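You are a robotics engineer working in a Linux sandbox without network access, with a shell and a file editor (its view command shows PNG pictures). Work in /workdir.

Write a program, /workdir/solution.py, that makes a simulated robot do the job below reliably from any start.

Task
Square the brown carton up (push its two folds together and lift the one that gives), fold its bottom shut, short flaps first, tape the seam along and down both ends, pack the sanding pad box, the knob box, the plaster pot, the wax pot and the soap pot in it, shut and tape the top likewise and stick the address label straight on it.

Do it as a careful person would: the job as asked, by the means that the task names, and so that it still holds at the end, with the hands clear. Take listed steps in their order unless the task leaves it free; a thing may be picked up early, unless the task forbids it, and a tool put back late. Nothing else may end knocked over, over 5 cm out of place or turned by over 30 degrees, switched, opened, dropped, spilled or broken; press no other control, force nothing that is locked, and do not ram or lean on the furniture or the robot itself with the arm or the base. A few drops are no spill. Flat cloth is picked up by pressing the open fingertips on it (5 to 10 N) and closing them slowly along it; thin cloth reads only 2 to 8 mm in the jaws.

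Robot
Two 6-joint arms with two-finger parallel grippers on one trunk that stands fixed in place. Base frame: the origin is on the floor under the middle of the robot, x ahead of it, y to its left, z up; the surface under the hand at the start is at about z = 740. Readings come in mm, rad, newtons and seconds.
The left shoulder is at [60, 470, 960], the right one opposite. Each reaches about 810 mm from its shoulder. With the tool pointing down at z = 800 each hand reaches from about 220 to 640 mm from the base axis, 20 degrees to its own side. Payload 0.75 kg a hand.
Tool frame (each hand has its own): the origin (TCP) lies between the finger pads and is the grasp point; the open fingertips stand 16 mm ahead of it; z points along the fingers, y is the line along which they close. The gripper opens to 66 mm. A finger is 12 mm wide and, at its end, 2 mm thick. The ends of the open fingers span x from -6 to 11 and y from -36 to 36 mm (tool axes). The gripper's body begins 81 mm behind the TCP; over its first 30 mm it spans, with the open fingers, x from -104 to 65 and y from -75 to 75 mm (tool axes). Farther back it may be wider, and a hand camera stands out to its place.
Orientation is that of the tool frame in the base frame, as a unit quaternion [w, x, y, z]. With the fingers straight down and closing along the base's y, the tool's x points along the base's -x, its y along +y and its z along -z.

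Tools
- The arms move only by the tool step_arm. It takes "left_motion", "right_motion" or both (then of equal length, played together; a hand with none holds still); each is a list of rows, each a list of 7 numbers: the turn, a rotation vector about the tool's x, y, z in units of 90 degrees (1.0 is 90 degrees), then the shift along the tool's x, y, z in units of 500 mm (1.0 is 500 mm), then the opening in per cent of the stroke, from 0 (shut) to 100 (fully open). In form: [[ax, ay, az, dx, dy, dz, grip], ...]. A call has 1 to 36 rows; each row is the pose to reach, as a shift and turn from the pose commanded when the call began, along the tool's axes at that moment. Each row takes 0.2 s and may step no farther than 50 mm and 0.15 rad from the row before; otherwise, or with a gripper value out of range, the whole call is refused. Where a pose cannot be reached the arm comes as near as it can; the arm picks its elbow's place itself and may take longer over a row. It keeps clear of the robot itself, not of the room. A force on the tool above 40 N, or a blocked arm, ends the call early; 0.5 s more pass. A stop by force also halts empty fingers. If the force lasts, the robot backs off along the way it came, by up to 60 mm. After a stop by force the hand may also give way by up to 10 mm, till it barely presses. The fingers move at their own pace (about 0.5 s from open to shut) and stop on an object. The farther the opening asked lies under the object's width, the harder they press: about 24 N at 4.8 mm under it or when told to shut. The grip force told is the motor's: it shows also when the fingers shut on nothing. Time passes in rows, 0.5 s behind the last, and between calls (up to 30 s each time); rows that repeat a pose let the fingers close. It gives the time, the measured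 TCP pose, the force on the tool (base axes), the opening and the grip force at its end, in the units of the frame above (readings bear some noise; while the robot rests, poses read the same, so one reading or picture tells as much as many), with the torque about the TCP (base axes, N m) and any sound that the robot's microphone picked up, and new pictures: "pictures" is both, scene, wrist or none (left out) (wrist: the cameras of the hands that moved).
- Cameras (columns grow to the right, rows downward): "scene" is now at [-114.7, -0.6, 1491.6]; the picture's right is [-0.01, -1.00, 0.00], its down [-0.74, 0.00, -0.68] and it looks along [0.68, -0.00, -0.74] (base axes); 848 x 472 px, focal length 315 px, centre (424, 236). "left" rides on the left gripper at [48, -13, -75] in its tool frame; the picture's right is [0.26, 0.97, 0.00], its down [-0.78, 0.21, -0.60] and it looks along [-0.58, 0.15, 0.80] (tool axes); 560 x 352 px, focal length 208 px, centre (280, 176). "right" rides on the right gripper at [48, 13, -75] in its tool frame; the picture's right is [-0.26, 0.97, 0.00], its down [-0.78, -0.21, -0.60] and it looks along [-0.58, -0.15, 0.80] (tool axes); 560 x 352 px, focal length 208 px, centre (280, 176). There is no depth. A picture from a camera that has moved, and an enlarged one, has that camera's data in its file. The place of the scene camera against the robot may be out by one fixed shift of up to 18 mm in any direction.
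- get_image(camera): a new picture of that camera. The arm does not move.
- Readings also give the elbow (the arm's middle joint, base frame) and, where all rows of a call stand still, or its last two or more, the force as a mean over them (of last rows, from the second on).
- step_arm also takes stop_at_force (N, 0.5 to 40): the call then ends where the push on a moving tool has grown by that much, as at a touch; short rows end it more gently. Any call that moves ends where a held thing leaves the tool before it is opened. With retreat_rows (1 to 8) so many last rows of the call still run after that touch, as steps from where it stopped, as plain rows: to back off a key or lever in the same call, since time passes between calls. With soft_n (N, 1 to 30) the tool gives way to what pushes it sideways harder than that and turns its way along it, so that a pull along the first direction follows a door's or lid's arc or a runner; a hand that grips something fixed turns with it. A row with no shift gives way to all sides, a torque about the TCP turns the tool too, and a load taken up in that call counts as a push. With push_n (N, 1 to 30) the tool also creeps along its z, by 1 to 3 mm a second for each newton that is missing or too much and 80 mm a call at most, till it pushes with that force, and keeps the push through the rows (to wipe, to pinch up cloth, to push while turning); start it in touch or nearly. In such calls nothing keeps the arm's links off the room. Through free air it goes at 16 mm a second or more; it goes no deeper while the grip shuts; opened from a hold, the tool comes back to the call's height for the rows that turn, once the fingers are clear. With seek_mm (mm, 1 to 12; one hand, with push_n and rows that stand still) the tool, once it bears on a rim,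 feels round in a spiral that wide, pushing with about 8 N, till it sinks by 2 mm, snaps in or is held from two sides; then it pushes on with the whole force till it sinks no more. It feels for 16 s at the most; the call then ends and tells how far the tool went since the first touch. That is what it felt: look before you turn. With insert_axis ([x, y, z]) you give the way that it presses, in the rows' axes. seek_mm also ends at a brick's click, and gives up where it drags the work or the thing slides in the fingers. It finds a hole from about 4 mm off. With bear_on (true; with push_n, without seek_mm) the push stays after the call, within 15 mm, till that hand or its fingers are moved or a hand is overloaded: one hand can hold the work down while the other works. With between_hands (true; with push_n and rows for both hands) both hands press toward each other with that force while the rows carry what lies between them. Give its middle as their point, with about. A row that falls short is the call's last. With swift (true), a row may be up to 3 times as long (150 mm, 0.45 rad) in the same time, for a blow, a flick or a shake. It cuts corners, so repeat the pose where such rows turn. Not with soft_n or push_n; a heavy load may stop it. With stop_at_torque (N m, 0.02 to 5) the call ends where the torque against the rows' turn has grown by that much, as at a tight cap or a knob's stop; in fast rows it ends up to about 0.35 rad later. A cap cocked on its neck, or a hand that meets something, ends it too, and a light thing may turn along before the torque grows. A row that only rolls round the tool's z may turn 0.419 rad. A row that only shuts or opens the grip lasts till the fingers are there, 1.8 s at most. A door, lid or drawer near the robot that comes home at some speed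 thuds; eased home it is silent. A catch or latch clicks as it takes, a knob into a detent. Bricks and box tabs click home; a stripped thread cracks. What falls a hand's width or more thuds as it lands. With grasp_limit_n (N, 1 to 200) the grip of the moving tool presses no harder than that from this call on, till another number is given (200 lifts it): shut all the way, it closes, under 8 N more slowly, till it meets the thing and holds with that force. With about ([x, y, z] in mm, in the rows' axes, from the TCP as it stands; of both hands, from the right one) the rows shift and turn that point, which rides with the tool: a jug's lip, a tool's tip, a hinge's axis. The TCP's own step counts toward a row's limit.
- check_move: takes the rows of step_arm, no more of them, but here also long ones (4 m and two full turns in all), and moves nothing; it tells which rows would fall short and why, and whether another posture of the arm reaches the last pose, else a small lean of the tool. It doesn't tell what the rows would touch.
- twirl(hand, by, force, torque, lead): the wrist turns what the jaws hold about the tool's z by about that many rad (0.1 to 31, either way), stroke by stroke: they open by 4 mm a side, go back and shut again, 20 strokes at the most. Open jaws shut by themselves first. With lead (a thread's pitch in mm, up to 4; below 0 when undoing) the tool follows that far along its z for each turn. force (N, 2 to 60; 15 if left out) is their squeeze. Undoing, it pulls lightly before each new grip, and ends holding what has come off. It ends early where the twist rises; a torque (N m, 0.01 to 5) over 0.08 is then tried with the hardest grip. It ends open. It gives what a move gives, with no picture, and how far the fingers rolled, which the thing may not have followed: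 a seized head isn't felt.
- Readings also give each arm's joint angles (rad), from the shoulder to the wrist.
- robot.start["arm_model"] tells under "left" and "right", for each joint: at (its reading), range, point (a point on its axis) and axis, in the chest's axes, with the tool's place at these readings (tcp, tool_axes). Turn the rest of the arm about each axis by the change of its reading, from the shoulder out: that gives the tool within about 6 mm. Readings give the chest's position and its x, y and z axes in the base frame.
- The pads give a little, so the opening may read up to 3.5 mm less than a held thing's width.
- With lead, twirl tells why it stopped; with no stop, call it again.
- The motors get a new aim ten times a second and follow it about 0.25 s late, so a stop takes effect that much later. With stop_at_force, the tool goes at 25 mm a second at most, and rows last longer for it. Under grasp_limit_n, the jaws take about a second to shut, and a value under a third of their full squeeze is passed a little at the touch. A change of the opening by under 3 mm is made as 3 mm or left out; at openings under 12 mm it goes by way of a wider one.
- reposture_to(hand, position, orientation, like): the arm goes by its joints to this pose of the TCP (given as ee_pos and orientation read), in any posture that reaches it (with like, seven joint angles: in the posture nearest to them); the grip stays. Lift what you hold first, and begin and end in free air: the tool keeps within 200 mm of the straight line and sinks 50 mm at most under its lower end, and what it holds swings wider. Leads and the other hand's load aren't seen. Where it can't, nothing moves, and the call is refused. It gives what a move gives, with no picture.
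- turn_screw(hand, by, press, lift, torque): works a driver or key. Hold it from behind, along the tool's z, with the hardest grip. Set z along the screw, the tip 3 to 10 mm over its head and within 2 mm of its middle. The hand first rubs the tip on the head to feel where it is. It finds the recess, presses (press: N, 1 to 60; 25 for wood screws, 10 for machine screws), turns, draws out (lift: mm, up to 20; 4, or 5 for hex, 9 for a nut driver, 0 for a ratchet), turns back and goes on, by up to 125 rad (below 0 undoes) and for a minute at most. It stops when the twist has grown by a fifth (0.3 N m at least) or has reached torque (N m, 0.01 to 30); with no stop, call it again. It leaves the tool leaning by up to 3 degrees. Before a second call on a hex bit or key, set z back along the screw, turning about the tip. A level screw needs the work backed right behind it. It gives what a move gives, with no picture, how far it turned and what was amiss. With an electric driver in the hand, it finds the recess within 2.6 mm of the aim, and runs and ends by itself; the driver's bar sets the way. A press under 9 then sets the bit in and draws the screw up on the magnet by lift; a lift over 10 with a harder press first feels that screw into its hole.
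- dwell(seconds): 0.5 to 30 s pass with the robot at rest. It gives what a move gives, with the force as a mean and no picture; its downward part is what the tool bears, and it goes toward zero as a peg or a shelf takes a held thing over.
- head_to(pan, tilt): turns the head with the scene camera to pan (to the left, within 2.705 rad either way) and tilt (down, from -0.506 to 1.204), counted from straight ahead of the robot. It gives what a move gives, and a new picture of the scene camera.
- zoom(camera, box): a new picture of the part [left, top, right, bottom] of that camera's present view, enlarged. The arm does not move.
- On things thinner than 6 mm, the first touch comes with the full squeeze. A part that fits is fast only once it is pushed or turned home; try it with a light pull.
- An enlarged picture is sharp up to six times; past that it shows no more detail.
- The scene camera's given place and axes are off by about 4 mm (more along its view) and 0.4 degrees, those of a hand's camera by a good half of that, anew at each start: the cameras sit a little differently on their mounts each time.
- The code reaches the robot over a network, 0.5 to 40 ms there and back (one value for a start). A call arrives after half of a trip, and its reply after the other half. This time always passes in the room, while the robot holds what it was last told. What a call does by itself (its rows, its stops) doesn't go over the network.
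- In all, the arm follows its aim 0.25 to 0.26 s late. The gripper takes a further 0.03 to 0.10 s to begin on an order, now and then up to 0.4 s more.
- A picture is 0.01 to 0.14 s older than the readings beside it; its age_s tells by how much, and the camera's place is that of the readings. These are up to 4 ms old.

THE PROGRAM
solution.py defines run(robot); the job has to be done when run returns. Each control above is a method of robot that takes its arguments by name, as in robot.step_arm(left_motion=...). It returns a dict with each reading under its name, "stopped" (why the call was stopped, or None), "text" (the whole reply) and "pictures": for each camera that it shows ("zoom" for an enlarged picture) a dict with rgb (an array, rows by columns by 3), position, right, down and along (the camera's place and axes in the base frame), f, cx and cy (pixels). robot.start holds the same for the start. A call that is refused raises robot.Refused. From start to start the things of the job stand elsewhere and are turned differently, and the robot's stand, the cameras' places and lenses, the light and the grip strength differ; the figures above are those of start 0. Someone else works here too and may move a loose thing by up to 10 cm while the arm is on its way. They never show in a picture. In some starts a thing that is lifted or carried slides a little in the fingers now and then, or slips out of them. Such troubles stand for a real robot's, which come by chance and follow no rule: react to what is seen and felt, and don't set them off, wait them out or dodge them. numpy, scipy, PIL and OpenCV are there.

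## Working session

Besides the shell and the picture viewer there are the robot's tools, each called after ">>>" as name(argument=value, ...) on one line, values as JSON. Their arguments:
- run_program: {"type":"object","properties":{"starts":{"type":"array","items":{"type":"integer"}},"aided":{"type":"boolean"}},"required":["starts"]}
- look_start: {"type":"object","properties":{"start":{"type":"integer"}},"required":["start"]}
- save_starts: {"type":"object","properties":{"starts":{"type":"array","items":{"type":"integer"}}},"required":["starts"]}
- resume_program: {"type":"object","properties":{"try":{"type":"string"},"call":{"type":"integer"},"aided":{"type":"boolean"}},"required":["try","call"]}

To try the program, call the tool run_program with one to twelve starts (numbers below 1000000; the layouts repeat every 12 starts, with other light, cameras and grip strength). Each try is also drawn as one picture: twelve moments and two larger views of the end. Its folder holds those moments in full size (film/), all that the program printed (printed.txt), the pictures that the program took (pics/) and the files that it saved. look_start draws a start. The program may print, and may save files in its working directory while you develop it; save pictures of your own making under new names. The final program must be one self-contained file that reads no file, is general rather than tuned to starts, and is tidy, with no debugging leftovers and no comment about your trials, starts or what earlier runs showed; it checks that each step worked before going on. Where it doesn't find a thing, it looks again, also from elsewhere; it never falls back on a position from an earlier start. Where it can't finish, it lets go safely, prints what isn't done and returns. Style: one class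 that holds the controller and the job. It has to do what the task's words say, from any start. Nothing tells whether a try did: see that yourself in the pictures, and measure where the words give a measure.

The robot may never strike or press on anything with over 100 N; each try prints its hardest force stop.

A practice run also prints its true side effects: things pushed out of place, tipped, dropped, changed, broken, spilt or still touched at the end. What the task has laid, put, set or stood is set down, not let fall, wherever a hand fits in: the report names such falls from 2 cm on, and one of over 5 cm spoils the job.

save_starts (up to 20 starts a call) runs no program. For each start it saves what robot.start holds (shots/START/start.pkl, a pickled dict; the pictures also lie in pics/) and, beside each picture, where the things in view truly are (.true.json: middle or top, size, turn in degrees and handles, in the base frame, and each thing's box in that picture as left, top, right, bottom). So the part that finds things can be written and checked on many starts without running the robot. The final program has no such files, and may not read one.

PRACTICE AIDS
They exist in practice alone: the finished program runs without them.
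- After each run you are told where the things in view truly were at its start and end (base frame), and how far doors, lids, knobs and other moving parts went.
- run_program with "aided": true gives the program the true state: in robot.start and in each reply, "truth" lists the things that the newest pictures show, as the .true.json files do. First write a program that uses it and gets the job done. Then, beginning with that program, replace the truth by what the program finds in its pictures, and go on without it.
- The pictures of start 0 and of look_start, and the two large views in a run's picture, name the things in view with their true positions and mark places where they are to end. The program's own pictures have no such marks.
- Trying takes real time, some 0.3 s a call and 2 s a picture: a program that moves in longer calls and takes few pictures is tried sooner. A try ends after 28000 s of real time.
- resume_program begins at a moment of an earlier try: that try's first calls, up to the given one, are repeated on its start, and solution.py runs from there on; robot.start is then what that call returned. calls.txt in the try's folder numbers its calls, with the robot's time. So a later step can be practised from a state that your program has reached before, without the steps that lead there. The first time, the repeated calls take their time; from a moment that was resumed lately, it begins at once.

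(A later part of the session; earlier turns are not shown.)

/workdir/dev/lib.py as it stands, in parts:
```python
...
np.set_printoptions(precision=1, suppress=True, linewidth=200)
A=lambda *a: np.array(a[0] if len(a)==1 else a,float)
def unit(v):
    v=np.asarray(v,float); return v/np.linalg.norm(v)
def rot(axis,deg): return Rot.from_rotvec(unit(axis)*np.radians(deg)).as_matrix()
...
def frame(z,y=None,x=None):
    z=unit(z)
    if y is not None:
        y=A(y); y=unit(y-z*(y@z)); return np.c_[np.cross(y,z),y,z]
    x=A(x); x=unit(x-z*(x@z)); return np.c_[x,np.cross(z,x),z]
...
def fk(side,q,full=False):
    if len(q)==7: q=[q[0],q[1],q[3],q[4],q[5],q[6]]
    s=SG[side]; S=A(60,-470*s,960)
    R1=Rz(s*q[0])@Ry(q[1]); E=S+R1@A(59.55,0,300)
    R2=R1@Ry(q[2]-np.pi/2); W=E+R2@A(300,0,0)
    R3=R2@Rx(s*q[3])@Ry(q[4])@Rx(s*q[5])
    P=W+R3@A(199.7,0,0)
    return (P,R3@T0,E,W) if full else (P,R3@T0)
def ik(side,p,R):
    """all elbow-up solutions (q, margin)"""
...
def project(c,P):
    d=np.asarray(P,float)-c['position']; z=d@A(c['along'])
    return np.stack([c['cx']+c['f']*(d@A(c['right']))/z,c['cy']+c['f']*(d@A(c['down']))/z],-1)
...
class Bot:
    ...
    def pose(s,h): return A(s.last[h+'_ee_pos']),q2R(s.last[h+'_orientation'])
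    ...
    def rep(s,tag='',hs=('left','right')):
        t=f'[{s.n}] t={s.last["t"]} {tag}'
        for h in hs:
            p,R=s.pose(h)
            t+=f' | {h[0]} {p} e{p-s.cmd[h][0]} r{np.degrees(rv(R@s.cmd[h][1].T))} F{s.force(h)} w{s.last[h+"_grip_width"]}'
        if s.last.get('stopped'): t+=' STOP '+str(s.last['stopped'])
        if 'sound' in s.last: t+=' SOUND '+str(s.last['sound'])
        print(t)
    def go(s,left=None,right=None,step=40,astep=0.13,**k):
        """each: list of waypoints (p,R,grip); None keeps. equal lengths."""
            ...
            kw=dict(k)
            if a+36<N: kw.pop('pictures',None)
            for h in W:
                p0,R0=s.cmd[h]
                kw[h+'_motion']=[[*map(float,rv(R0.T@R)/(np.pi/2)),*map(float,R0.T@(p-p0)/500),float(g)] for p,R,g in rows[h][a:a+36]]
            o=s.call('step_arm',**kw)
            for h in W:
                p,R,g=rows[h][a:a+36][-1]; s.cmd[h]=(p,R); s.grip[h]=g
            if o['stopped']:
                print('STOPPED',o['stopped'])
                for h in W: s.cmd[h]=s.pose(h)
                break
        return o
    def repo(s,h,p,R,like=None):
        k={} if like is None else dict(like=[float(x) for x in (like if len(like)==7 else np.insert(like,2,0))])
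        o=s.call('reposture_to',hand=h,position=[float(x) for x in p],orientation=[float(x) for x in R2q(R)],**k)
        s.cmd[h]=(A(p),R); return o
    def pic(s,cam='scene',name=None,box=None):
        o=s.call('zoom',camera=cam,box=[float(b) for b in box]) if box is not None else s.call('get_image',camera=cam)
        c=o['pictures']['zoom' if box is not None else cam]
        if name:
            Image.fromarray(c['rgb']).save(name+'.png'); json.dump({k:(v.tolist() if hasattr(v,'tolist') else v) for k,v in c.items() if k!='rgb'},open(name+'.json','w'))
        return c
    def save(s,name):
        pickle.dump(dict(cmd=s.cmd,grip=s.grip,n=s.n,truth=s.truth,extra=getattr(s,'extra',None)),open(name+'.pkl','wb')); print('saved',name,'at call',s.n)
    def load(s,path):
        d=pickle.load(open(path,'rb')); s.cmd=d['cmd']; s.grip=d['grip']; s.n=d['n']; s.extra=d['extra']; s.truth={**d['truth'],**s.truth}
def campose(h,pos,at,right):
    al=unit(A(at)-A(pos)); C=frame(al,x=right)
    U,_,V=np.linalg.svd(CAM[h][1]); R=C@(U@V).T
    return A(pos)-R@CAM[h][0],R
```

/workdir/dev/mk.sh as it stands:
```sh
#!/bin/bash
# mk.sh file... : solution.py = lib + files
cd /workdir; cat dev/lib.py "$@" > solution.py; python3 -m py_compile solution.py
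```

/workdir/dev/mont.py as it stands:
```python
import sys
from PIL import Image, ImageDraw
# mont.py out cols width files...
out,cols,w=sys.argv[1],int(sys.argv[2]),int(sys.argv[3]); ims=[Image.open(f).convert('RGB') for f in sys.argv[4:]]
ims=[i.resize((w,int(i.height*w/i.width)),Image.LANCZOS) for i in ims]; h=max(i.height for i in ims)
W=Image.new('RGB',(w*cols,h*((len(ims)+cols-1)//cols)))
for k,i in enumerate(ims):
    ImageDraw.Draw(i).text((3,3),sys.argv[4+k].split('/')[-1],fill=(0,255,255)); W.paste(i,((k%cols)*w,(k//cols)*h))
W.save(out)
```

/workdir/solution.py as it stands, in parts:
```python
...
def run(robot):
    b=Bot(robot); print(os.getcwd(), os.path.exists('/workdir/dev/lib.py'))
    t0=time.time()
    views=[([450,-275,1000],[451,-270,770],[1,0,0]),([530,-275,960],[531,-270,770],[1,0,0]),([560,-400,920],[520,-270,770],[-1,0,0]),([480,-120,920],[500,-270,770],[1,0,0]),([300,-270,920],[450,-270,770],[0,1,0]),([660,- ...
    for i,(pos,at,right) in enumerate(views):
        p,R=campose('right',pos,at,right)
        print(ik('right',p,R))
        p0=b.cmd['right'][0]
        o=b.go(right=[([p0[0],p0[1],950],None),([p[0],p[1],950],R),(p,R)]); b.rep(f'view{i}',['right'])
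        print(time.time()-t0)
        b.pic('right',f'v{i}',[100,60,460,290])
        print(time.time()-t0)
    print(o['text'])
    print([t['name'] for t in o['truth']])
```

View /workdir/tmp/a.png

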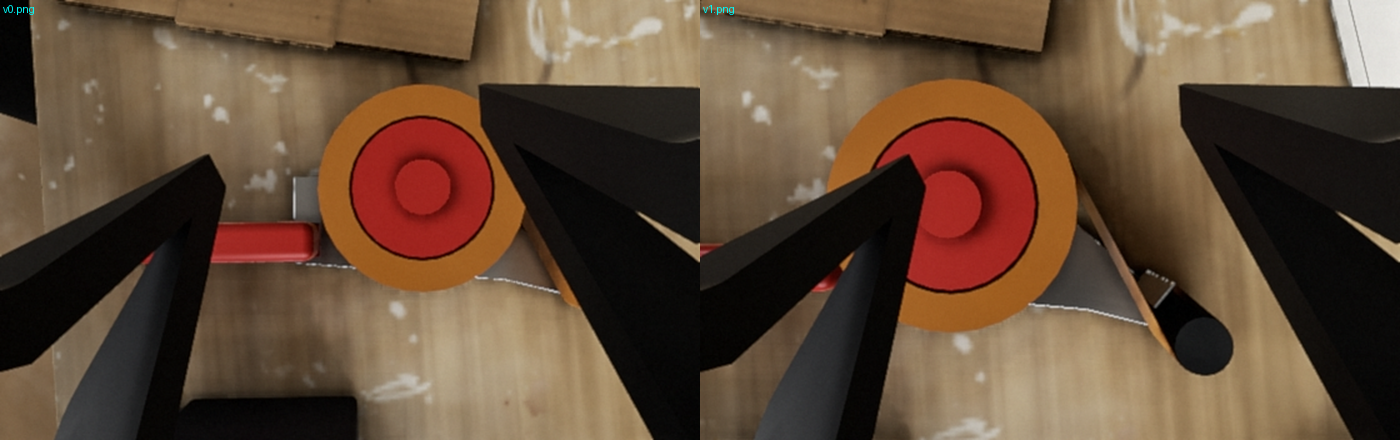

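```bash
cd /workdir; python3 - <<'EOF'
s=open('dev/lib.py').read()
s=s.replace("""    def repo(s""","""    def qc(s,h):
        q=np.delete(s.q(h),2); c=ik(h,*s.cmd[h])
        return min((x[0] for x in c),key=lambda x:np.abs(x-q).sum()) if c else q
    def jpath(s,h,poses,n=None):
        q=s.qc(h); out=[]
        for w in poses:
            p,R=w[0],w[1]; g=w[2] if len(w)>2 else None
            c=[x for x in ik(h,p,R) if x[1]>0]
            assert c,('unreachable',h,p,R[:,2],ik(h,p,R))
            c=[x for x in c if x[0][4]*q[4]>0] or c
            q1=c[0][0]; m=n or max(1,int(np.ceil(np.abs(q1-q).max()/0.1)))
            for j in range(1,m+1): out.append((*fk(h,q+(q1-q)*j/m),g))
            q=q1
        return out
    def goj(s,left=None,right=None,**k):
        W={h:s.jpath(h,w if isinstance(w,list) else [w]) for h,w in (('left',left),('right',right)) if w is not None}
        return s.go(**W,**{**dict(step=48,astep=0.145),**k})
    def repo(s""")
s=s.replace("""            if o['stopped']:
                print""","""            for l in o['text'].split('\\n'):
                if 'reach' in l or 'short' in l or 'sound' in l.lower() or 'heard' in l: print('   !!',l)
            if o['stopped']:
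                print""")
s=s.replace("A=lambda","_log=open('log.txt','w',buffering=1)\n_print=print\ndef print(*a): _print(*a,file=_log)\nA=lambda",1)
open('dev/lib.py','w').write(s)
EOF
cat > dev/e1.py <<'EOF'
def run(robot):
    b=Bot(robot)
    views=[([590,-275,900],[591,-290,770],[1,0,0]),([600,-400,880],[580,-290,770],[-1,0,0]),([480,-400,900],[560,-290,770],[-1,0.8,0]),([300,-300,930],[380,-280,770],[0,1,0]),([600,-170,880],[580,-290,770],[1,0,0]),([690,-290,900],[580,-290,770],[0,-1,0])]
    for i,(pos,at,right) in enumerate(views):
        p,R=campose('right',pos,at,right)
        if not [x for x in ik('right',p,R) if x[1]>0]: print('no',i); continue
        p0,R0=b.cmd['right']
        up=lambda p:A(p[0]-30,p[1],930)
        o=b.goj(right=[(up(p0),R0),(up(p),R),(p,R)]); b.rep(f'view{i}',['right'])
        c=b.pic('right',f'v{i}',[130,40,430,230])
EOF
dev/mk.sh dev/e1.py
```

```text
(no output)
```

>>> run_program(starts=[5])

```text
start 5: the program ran to its end; ended at 22 s after 9 calls; force stops 0; side effects: none; picture: runs/004_start5/film.png
truly, at the start (base frame, mm): sanding pad box middle [463.0, 427.0, 766.0], turned 1.0 degrees; brown carton inside top [426.0, 140.0, 828.0], turned -104.0 degrees; knob box middle [420.0, 338.0, 769.0], turned 1.0 degrees; plaster pot middle [419.0, 516.0, 780.0], turned 1.0 degrees; wax pot middle [506.0, 340.0, 769.0], turned 1.0 degrees; soap pot middle [506.0, 518.0, 783.0], turned 1.0 degrees; address label middle [358.0, -443.0, 815.0], turned -93.0 degrees; label feeder middle [384.0, -445.0, 777.0], turned -93.0 degrees; brown carton left bottom flap middle [391.0, 185.0, 749.0], turned to 0.0 degrees (shut 90.0, open 0.0); goods board middle [463.0, 427.0, 744.0], turned 1.0 degrees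; brown carton front bottom flap middle [378.0, 152.0, 742.0], turned to 0.0 degrees (shut 90.0, open 0.0); brown carton left wall middle [478.0, 163.0, 749.0], turned to 2.0 degrees (shut 90.0, open 0.0); red tape gun middle [453.0, -270.0, 769.0], turned -4.0 degrees; blue work shorts middle [744.0, -477.0, 773.0], its own corners (two of the hem, then the upper outer ends) [[734.0, -522.0, 741.0], [863.0, -513.0, 741.0], [862.0, -409.0, 746.0], [714.0, -383.0, 742.0]], the middle of its top edge [820.0, -456.0, 741.0], 18% lying open; brown carton left top flap middle [565.0, 142.0, 749.0], turned to 0.0 degrees (shut 90.0, open 0.0); brown carton back bottom flap middle [337.0, -13.0, 752.0], turned to 0.0 degrees (shut 90.0, open 0.0)
truly, at the end (base frame, mm): sanding pad box middle [463.0, 427.0, 766.0], turned 1.0 degrees; brown carton inside top [426.0, 140.0, 828.0], turned -104.0 degrees; knob box middle [420.0, 338.0, 769.0], turned 1.0 degrees; plaster pot middle [419.0, 516.0, 780.0], turned 1.0 degrees; wax pot middle [506.0, 340.0, 769.0], turned 1.0 degrees; soap pot middle [506.0, 518.0, 783.0], turned 1.0 degrees; address label middle [358.0, -443.0, 815.0], turned -93.0 degrees; red tape gun middle [453.0, -270.0, 769.0], turned -4.0 degrees; label feeder middle [384.0, -445.0, 777.0], turned -93.0 degrees; brown carton right wall middle [420.0, -70.0, 745.0], turned to 2.0 degrees (shut 90.0, open 0.0); brown carton right bottom flap middle [333.0, -48.0, 745.0], turned to -0.0 degrees (shut 90.0, open 0.0); brown carton right top flap middle [507.0, -92.0, 745.0], turned to -0.0 degrees (shut 90.0, open 0.0); brown carton back wall middle [429.0, -36.0, 752.0], turned to 178.0 degrees (shut 90.0, open 0.0); brown carton back bottom flap middle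 [337.0, -13.0, 752.0], turned to 0.0 degrees (shut 90.0, open 0.0); brown carton back top flap middle [520.0, -58.0, 752.0], turned to 0.0 degrees (shut 90.0, open 0.0); brown carton left bottom flap middle [391.0, 185.0, 749.0], turned to 0.0 degrees (shut 90.0, open 0.0)
truly, parts that move: brown carton left bottom flap turns from 90 (shut) to 0 (open) degrees: 0 at the start, 0 to 0 on the way, 0 at the end; brown carton front bottom flap turns from 90 (shut) to 0 (open) degrees: 0 at the start, 0 to 0 on the way, 0 at the end; brown carton left wall turns from 90 (shut) to 0 (open) degrees: 2 at the start, 2 to 2 on the way, 2 at the end; brown carton left top flap turns from 90 (shut) to 0 (open) degrees: 0 at the start, 0 to 0 on the way, 0 at the end; brown carton back bottom flap turns from 90 (shut) to 0 (open) degrees: 0 at the start, 0 to 0 on the way, 0 at the end; brown carton back top flap turns from 90 (shut) to 0 (open) degrees: 0 at the start, 0 to 0 on the way, 0 at the end; brown carton back wall turns from 90 (shut) to 0 (open) degrees: 178 at the start, 178 to 178 on the way, 178 at the end; brown carton right top flap turns from 90 (shut) to 0 (open) degrees: -0 at the start, -0 to -0 on the way, -0 at the end
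```

```bash
cd /workdir; d=$(ls -d runs/* | tail -1); cat $d/log.txt; python3 dev/mont.py tmp/a.png 3 560 $d/v*.png
```

```text
[1] t=5.0 view0 | r [ 586.1 -280.3  808.7] e[-4.2  0.1 -1.5] r[-0.9  0.6  0.1] F[-9.2 -0.8  2.4] w66.0
[4] t=13.7 view1 | r [ 587.4 -340.1  812.3] e[-1.5  0.4 -1.1] r[-0.6  0.5  0.1] F[-5.3 -1.1  0.6] w66.0
[6] t=17.3 view2 | r [ 515.1 -350.2  835. ] e[-1.2  0.2  0.7] r[-0.8  0.1  0.4] F[-0.4  0.3  1.2] w66.0
[8] t=21.5 view3 | r [ 337.2 -292.1  850.1] e[ 1.7 -1.7  2.2] r[-0.7 -0.8  0.1] F[0.  0.4 2.6] w66.0
no 4
no 5
```

View /workdir/tmp/a.png

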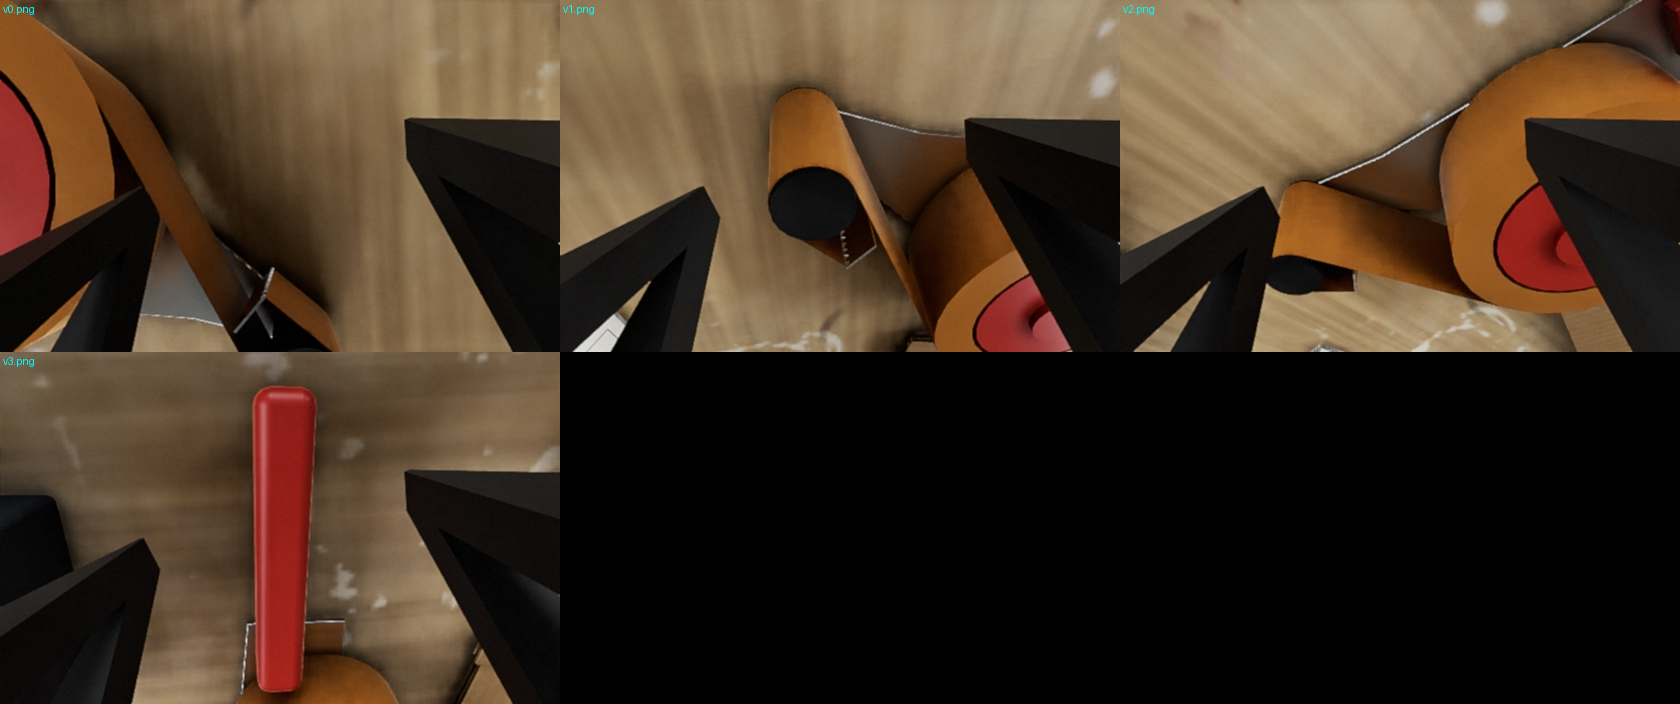

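```bash
cd /workdir; cat > dev/rect.py <<'EOF'
import sys; sys.path.insert(0,'/workdir/dev')
import os; os.chdir('/workdir/tmp')
from lib import *
from builtins import print
os.chdir('/workdir')
def loadpic(f):
    c=json.load(open(f[:-4]+'.json')); c={k:(A(v) if isinstance(v,list) else v) for k,v in c.items()}; c['rgb']=np.array(Image.open(f).convert('RGB')); return c
def rect(c,O,U,V,ur,vr,s=3,grid=20):
    u=np.arange(ur[0],ur[1],1/s); v=np.arange(vr[1],vr[0],-1/s)
    P=A(O)+u[None,:,None]*A(U)+v[:,None,None]*A(V)
    m=project(c,P).astype(np.float32)
    im=cv2.remap(c['rgb'],m[...,0],m[...,1],cv2.INTER_CUBIC)
    if grid:
      ov=im.copy()
      for a in range(int(np.ceil(ur[0]/grid))*grid,ur[1],grid):
        x=int((a-ur[0])*s); cv2.line(ov,(x,0),(x,im.shape[0]),(0,255,255),1)
      for a in range(int(np.ceil(vr[0]/grid))*grid,vr[1],grid):
        y=int((vr[1]-a)*s); cv2.line(ov,(0,y),(im.shape[1],y),(0,255,255),1)
      im=cv2.addWeighted(im,.7,ov,.3,0)
      for a in range(int(np.ceil(ur[0]/grid))*grid,ur[1],grid): cv2.putText(im,str(a),(int((a-ur[0])*s),10),0,0.33,(255,255,0))
      for a in range(int(np.ceil(vr[0]/grid))*grid,vr[1],grid): cv2.putText(im,str(a),(0,int((vr[1]-a)*s)),0,0.33,(255,255,0))
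    return im
EOF
cat > dev/t.py <<'EOF'
from rect import *
R=rot(Z,-4); ims=[]
for f,z in (('runs/002_start5/z_gun.png',793),('runs/003_start5/v1.png',793),('runs/002_start5/z_gun.png',784),('runs/004_start5/v1.png',793)):
    ims.append(rect(loadpic(f),[453,-270,z],R[:,0],R[:,1],(-170,170),(-80,80),2.4))
Image.fromarray(np.vstack([np.hstack(ims[:2]),np.hstack(ims[2:])])).save('tmp/a.png')
EOF
python3 dev/t.py
```

```text
Traceback (most recent call last):
  File "/workdir/dev/t.py", line 4, in <module>
    ims.append(rect(loadpic(f),[453,-270,z],R[:,0],R[:,1],(-170,170),(-80,80),2.4))
                    ~~~~~~~^^^
  File "/workdir/dev/rect.py", line 7, in loadpic
    c=json.load(open(f[:-4]+'.json')); c={k:(A(v) if isinstance(v,list) else v) for k,v in c.items()}; c['rgb']=np.array(Image.open(f).convert('RGB')); return c
                ~~~~^^^^^^^^^^^^^^^^
FileNotFoundError: [Errno 2] No such file or directory: 'runs/002_start5/z_gun.json'
```

View /workdir/tmp/a.png

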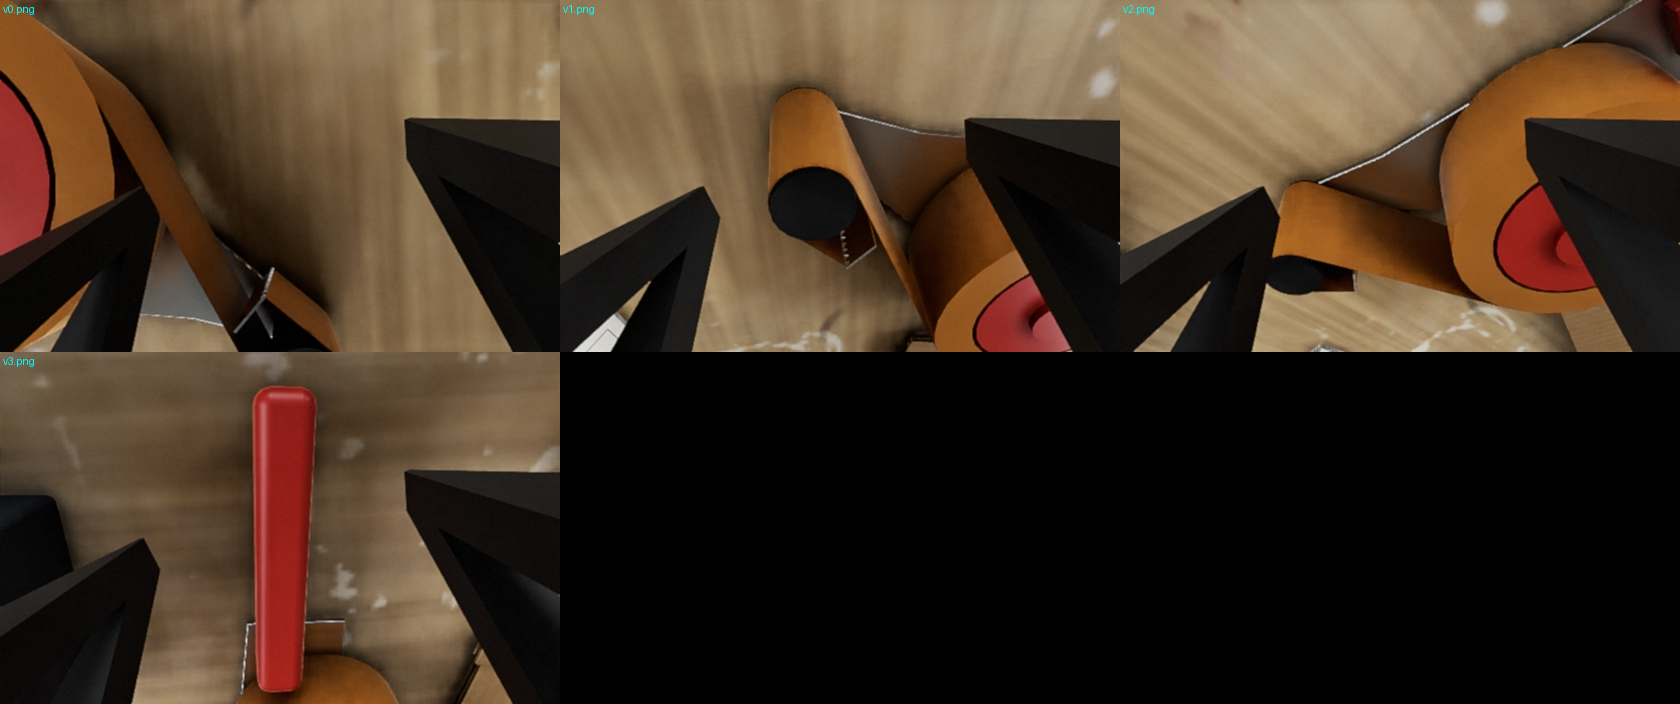

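```bash
cd /workdir; sed -i 's#runs/002_start5/z_gun.png#runs/002_start5/pics/006_zoom.png#g' dev/t.py; python3 dev/t.py
```

```text
(no output)
```

View /workdir/tmp/a.png

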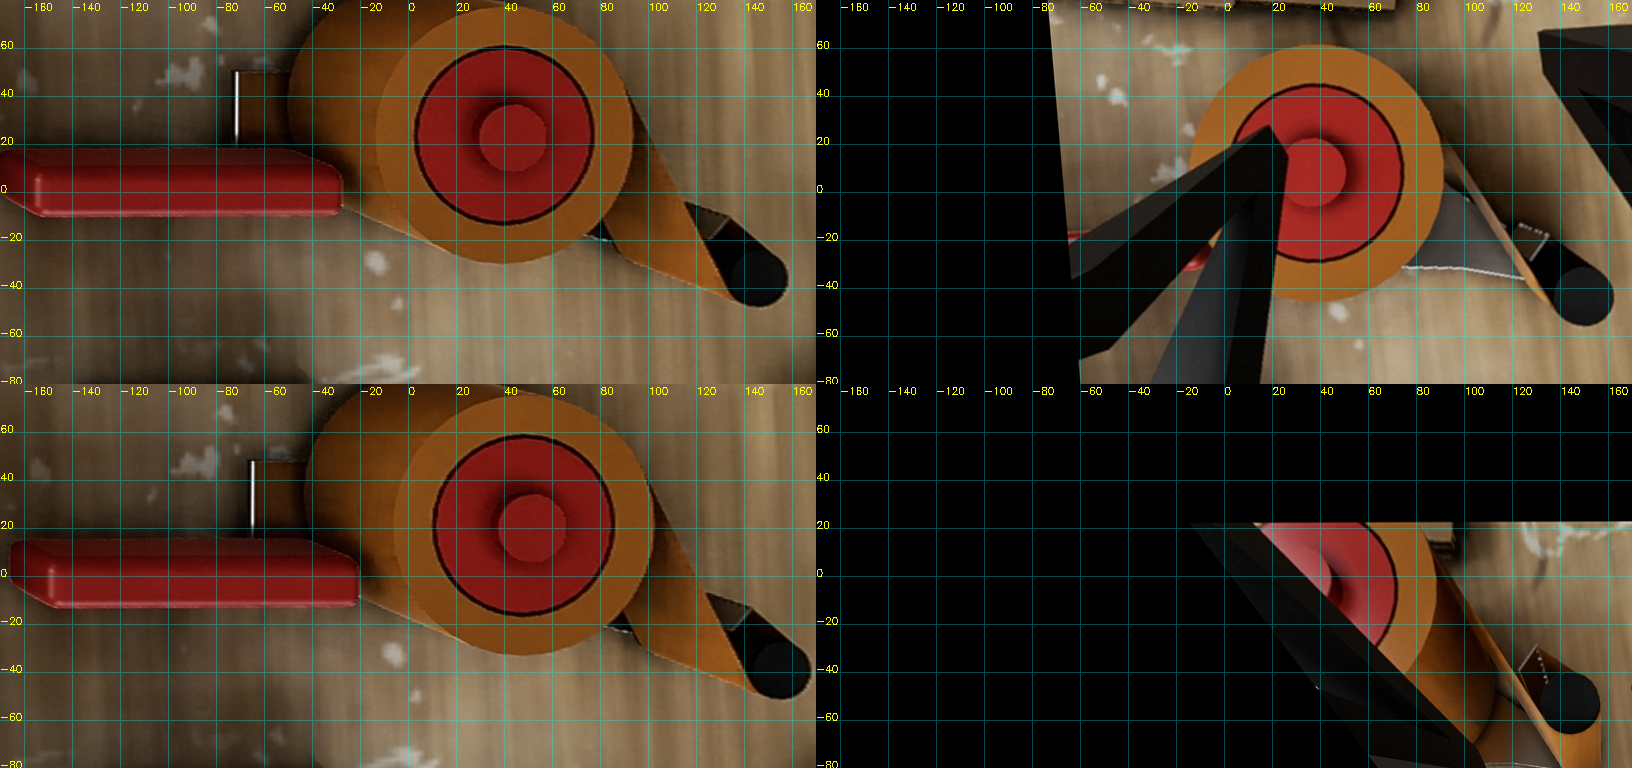

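```bash
cd /workdir
cat > dev/e1.py <<'EOF'
def run(robot):
    b=Bot(robot); c=robot.start['pictures']['scene']
    P=A(380,-40,1000); al=unit(P-c['position'])
    for i,(R,g) in enumerate([(frame(Y,y=al),100),(frame(Y,y=-al),100),(frame(Y,x=-al),100),(frame(Y,x=-al),0)]):
        print(ik('right',P,R))
        b.goj(right=(P,R,g)); b.go(right=[(P,R,g)]*3); b.rep('',['right'])
        p,Rm=b.pose('right'); u,v=project(c,p-Rm[:,2]*90)
        k=b.pic('scene',f'v{i}',[u-110,v-80,u+110,v+80]); np.save(f'v{i}.npy',np.c_[Rm,p])
EOF
dev/mk.sh dev/e1.py
```

```text
(no output)
```

>>> run_program(starts=[6])

```text
start 6: the program ran to its end; ended at 22 s after 12 calls; force stops 0; side effects: none; picture: runs/005_start6/film.png
truly, at the start (base frame, mm): brown carton middle [435.0, 80.0, 742.0], turned -90.0 degrees; sanding pad box middle [567.0, 392.0, 766.0], turned 114.0 degrees; brown carton inside top [390.0, 80.0, 828.0], turned -90.0 degrees; knob box middle [665.0, 388.0, 769.0], turned 114.0 degrees; plaster pot middle [502.0, 317.0, 780.0], turned 114.0 degrees; wax pot middle [630.0, 466.0, 769.0], turned 114.0 degrees; soap pot middle [467.0, 396.0, 783.0], turned 114.0 degrees; address label middle [439.0, -445.0, 815.0], turned -90.0 degrees; brown carton back bottom flap middle [341.0, -90.0, 752.0], turned to 0.0 degrees (shut 90.0, open 0.0); brown carton back wall middle [435.0, -90.0, 752.0], turned to 178.0 degrees (shut 90.0, open 0.0); brown carton front bottom flap middle [341.0, 80.0, 742.0], turned to 0.0 degrees (shut 90.0, open 0.0); brown carton left bottom flap middle [345.0, 115.0, 749.0], turned to 0.0 degrees (shut 90.0, open 0.0); brown carton back top flap middle [529.0, -90.0, 752.0], turned to 0.0 degrees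 (shut 90.0, open 0.0); brown carton left wall middle [435.0, 115.0, 749.0], turned to 2.0 degrees (shut 90.0, open 0.0); brown carton front top flap middle [529.0, 80.0, 742.0], turned to 0.0 degrees (shut 90.0, open 0.0); brown carton left top flap middle [525.0, 115.0, 749.0], turned to 0.0 degrees (shut 90.0, open 0.0)
truly, at the end (base frame, mm): brown carton middle [435.0, 80.0, 742.0], turned -90.0 degrees; sanding pad box middle [567.0, 392.0, 766.0], turned 114.0 degrees; brown carton inside top [390.0, 80.0, 828.0], turned -90.0 degrees; knob box middle [665.0, 388.0, 769.0], turned 114.0 degrees; plaster pot middle [502.0, 317.0, 780.0], turned 114.0 degrees; wax pot middle [630.0, 466.0, 769.0], turned 114.0 degrees; soap pot middle [467.0, 396.0, 783.0], turned 114.0 degrees; address label middle [439.0, -445.0, 815.0], turned -90.0 degrees; brown carton back bottom flap middle [341.0, -90.0, 752.0], turned to 0.0 degrees (shut 90.0, open 0.0); brown carton back wall middle [435.0, -90.0, 752.0], turned to 178.0 degrees (shut 90.0, open 0.0); brown carton front bottom flap middle [341.0, 80.0, 742.0], turned to 0.0 degrees (shut 90.0, open 0.0); brown carton back top flap middle [529.0, -90.0, 752.0], turned to 0.0 degrees (shut 90.0, open 0.0); brown carton left bottom flap middle [345.0, 115.0, 749.0], turned to 0.0 degrees (shut 90.0, open 0.0); brown carton left wall middle [435.0, 115.0, 749.0], turned to 2.0 degrees (shut 90.0, open 0.0); brown carton front top flap middle [529.0, 80.0, 742.0], turned to 0.0 degrees (shut 90.0, open 0.0); brown carton left top flap middle [525.0, 115.0, 749.0], turned to 0.0 degrees (shut 90.0, open 0.0)
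truly, parts that move: brown carton back bottom flap turns from 90 (shut) to 0 (open) degrees: 0 at the start, 0 to 0 on the way, 0 at the end; brown carton back wall turns from 90 (shut) to 0 (open) degrees: 178 at the start, 178 to 178 on the way, 178 at the end; brown carton front bottom flap turns from 90 (shut) to 0 (open) degrees: 0 at the start, 0 to 0 on the way, 0 at the end; brown carton left bottom flap turns from 90 (shut) to 0 (open) degrees: 0 at the start, 0 to 0 on the way, 0 at the end; brown carton back top flap turns from 90 (shut) to 0 (open) degrees: 0 at the start, 0 to 0 on the way, 0 at the end; brown carton left wall turns from 90 (shut) to 0 (open) degrees: 2 at the start, 2 to 2 on the way, 2 at the end; brown carton front top flap turns from 90 (shut) to 0 (open) degrees: 0 at the start, 0 to 0 on the way, 0 at the end; brown carton left top flap turns from 90 (shut) to 0 (open) degrees: 0 at the start, 0 to 0 on the way, 0 at the end
```

```bash
cd /workdir; d=$(ls -d runs/* | tail -1); cat $d/log.txt; cat > dev/t.py <<EOF
from rect import *
ims=[]
for i in range(4):
    T=np.load(f'$d/v{i}.npy'); c=loadpic(f'$d/v{i}.png'); c['rgb']=(255*(c['rgb']/255)**.5).astype(np.uint8)
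    ims.append(rect(c,T[:,3],-T[:,2],T[:,0] if i<2 else T[:,1],(-40,260),(-120,120),2.3))
Image.fromarray(np.vstack([np.hstack(ims[:2]),np.hstack(ims[2:])])).save('tmp/a.png')
EOF
python3 dev/t.py
```

```text
[(array([0.6, 0.4, 1.9, 2. , 1.1, 1.5]), 0.7946701484784773), (array([ 0.6,  0.4,  1.9, -1.1, -1.1, -1.7]), 0.695464917272546)]
[2] t=5.9  | r [378.7 -38.7 995.7] e[-1.3  1.3 -4.3] r[-0.3  0.1  0.4] F[ 3.9  2.6 -3.2] w65.9
[(array([ 0.6,  0.4,  1.9,  2. ,  1.1, -1.7]), 0.7946701484784773), (array([ 0.6,  0.4,  1.9, -1.1, -1.1,  1.5]), 0.695464917272546)]
[5] t=14.1  | r [379.1 -38.8 996.2] e[-0.9  1.2 -3.8] r[-0.2  1.   0.2] F[ 1.7  2.5 -1.8] w65.9
[(array([ 0.6,  0.4,  1.9,  2. ,  1.1, -0.1]), 0.7946701484784773), (array([ 0.6,  0.4,  1.9, -1.1, -1.1,  3. ]), 0.0070630620777225595)]
[8] t=19.2  | r [379.5 -39.1 997.2] e[-0.5  0.9 -2.8] r[0.  0.1 0.1] F[ 1.1  0.4 -1.4] w65.9
[(array([ 0.6,  0.4,  1.9,  2. ,  1.1, -0.1]), 0.7946701484784773), (array([ 0.6,  0.4,  1.9, -1.1, -1.1,  3. ]), 0.0070630620777225595)]
[11] t=21.7  | r [379.4 -39.2 997.5] e[-0.6  0.8 -2.5] r[0.1 0.  0.2] F[ 0.9  1.2 -1.9] w0.0
```

View /workdir/tmp/a.png

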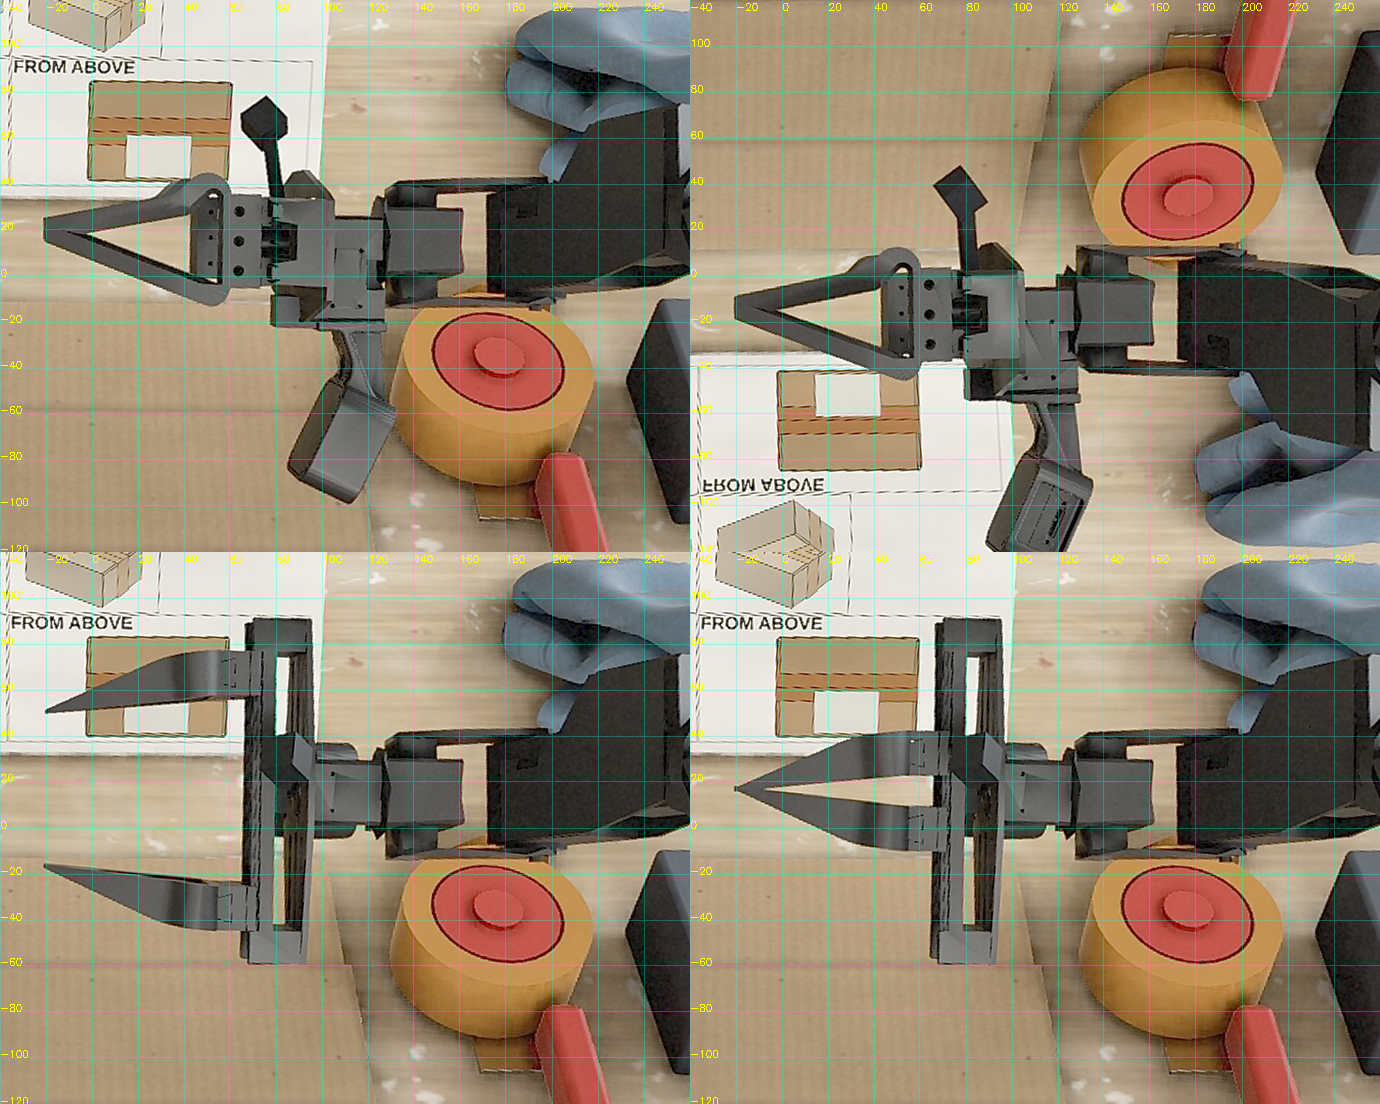

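```bash
cd /workdir
cat >> dev/lib.py <<'EOF'
TIP=A(2,0,16)
def tip(p,R,g=None,off=TIP): return (A(p)-R@off,R,g)
def state(b,tag='',name=None,cam='scene',box=None):
    b.truth={k:v for k,v in b.truth.items() if 'carton' not in k}
    b.pic(cam,name,box)
    t=b.truth; s=tag+' '
    c=t.get('brown carton')
    if c: s+=f"carton {c['centre']} yaw {c['yaw']} tilt {c['tilt']} "
    c=t.get('brown carton inside')
    if c: s+=f"in {c['top']} {c['yaw']} "
    s+=' '.join(''.join(w[0] for w in k.split()[2:]).replace('f','',0)+':'+str(int(v['now'])) for k,v in sorted(t.items()) if 'now' in v)
    print('    ',s)
EOF
cat > dev/e1.py <<'EOF'
def run(robot):
    b=Bot(robot); C=A(435,80,742); u=-Y
    TL=lambda a:frame([0,-np.sin(np.radians(a)),-np.cos(np.radians(a))],x=Y)
    TR=lambda a:frame([0,np.sin(np.radians(a)),-np.cos(np.radians(a))],x=-Y)
    L=C-120*u; Rr=C+291*u
    at=lambda p,z:A(p[0],p[1],z)
    b.goj(left=tip(at(L-22*u,860),TL(12)),right=tip(at(Rr+22*u,860),TR(15))); b.rep()
    state(b,'','v0'); print(b.truth.get('red tape gun'))
    b.go(left=tip(at(L-22*u,765),TL(12)),right=tip(at(Rr+22*u,765),TR(15))); b.rep()
    for z in (752,746,742,738,734,730,738,742):
        b.go(left=tip(at(L-22*u,z),TL(12)),right=tip(at(Rr+22*u,z),TR(15))); b.rep(f'z{z}')
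    for d in (12,6,2,-2,-6):
        b.go(left=tip(at(L-d*u,742),TL(12)),right=tip(at(Rr+d*u,742),TR(15))); b.rep(f'd{d}')
    state(b,'','v1',box=[250,160,550,330])
    for a in (5,10,20,30,40):
        p=C+120*u+170*(np.cos(np.radians(a))*u+np.sin(np.radians(a))*Z)
        b.go(left=tip(at(L+6*u,742),TL(12)),right=tip(p-6*u-5*Z,TR(15+a/2)),step=10); b.rep(f'a{a}')
        state(b,'',f'w{a:02d}',box=[220,120,580,330])
    b.save('s1')
    b.go(right=tip(p+60*u,TR(35)),step=10); state(b,'','x',box=[220,120,580,330])
EOF
dev/mk.sh dev/e1.py
```

```text
(no output)
```

>>> run_program(starts=[6], aided=true)

```text
start 6: the program ran to its end; ended at 24 s after 29 calls; force stops 0; side effects: parcel is still touched; parcel left is still touched; picture: runs/006_start6/film.png
truly, at the start (base frame, mm): brown carton middle [435.0, 80.0, 742.0], turned -90.0 degrees; sanding pad box middle [567.0, 392.0, 766.0], turned 114.0 degrees; brown carton inside top [390.0, 80.0, 828.0], turned -90.0 degrees; knob box middle [665.0, 388.0, 769.0], turned 114.0 degrees; plaster pot middle [502.0, 317.0, 780.0], turned 114.0 degrees; wax pot middle [630.0, 466.0, 769.0], turned 114.0 degrees; soap pot middle [467.0, 396.0, 783.0], turned 114.0 degrees; address label middle [439.0, -445.0, 815.0], turned -90.0 degrees; brown carton back bottom flap middle [341.0, -90.0, 752.0], turned to 0.0 degrees (shut 90.0, open 0.0); brown carton back wall middle [435.0, -90.0, 752.0], turned to 178.0 degrees (shut 90.0, open 0.0); brown carton front bottom flap middle [341.0, 80.0, 742.0], turned to 0.0 degrees (shut 90.0, open 0.0); brown carton left bottom flap middle [345.0, 115.0, 749.0], turned to 0.0 degrees (shut 90.0, open 0.0); brown carton back top flap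 middle [529.0, -90.0, 752.0], turned to 0.0 degrees (shut 90.0, open 0.0); brown carton left wall middle [435.0, 115.0, 749.0], turned to 2.0 degrees (shut 90.0, open 0.0); brown carton front top flap middle [529.0, 80.0, 742.0], turned to 0.0 degrees (shut 90.0, open 0.0); brown carton left top flap middle [525.0, 115.0, 749.0], turned to 0.0 degrees (shut 90.0, open 0.0)
truly, at the end (base frame, mm): brown carton middle [432.0, 70.0, 742.0], turned -88.0 degrees; sanding pad box middle [567.0, 392.0, 766.0], turned 114.0 degrees; brown carton inside top [388.0, 68.0, 828.0], turned -88.0 degrees; knob box middle [665.0, 388.0, 769.0], turned 114.0 degrees; plaster pot middle [502.0, 317.0, 780.0], turned 114.0 degrees; wax pot middle [630.0, 466.0, 769.0], turned 114.0 degrees; soap pot middle [467.0, 396.0, 783.0], turned 114.0 degrees; address label middle [439.0, -445.0, 815.0], turned -90.0 degrees; brown carton left wall middle [431.0, 105.0, 749.0], turned to 2.0 degrees (shut 90.0, open 0.0); brown carton left top flap middle [521.0, 108.0, 748.0], turned to 0.2 degrees (shut 90.0, open 0.0); brown carton left bottom flap middle [341.0, 102.0, 748.0], turned to 0.2 degrees (shut 90.0, open 0.0); red tape gun middle [453.0, -324.0, 769.0], turned -4.0 degrees; brown carton front top flap middle [526.0, 73.0, 742.0], turned to 0.0 degrees (shut 90.0, open 0.0); brown carton right wall middle [439.0, -135.0, 745.0], turned to 2.0 degrees (shut 90.0, open 0.0); brown carton front bottom flap middle [338.0, 67.0, 742.0], turned to 0.0 degrees (shut 90.0, open 0.0); brown carton back wall middle [438.0, -100.0, 752.0], turned to 178.0 degrees (shut 90.0, open 0.0)
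truly, parts that move: brown carton back bottom flap turns from 90 (shut) to 0 (open) degrees: 0 at the start, 0 to 0 on the way, 0 at the end; brown carton back wall turns from 90 (shut) to 0 (open) degrees: 178 at the start, 178 to 178 on the way, 178 at the end; brown carton front bottom flap turns from 90 (shut) to 0 (open) degrees: 0 at the start, 0 to 0 on the way, 0 at the end; brown carton left bottom flap turns from 90 (shut) to 0 (open) degrees: 0 at the start, 0 to 0.2 on the way, 0.2 at the end; brown carton back top flap turns from 90 (shut) to 0 (open) degrees: 0 at the start, 0 to 0 on the way, 0 at the end; brown carton left wall turns from 90 (shut) to 0 (open) degrees: 2 at the start, 2 to 2 on the way, 2 at the end; brown carton front top flap turns from 90 (shut) to 0 (open) degrees: 0 at the start, 0 to 0 on the way, 0 at the end; brown carton left top flap turns from 90 (shut) to 0 (open) degrees: 0 at the start, 0 to 0.2 on the way, 0.2 at the end
```

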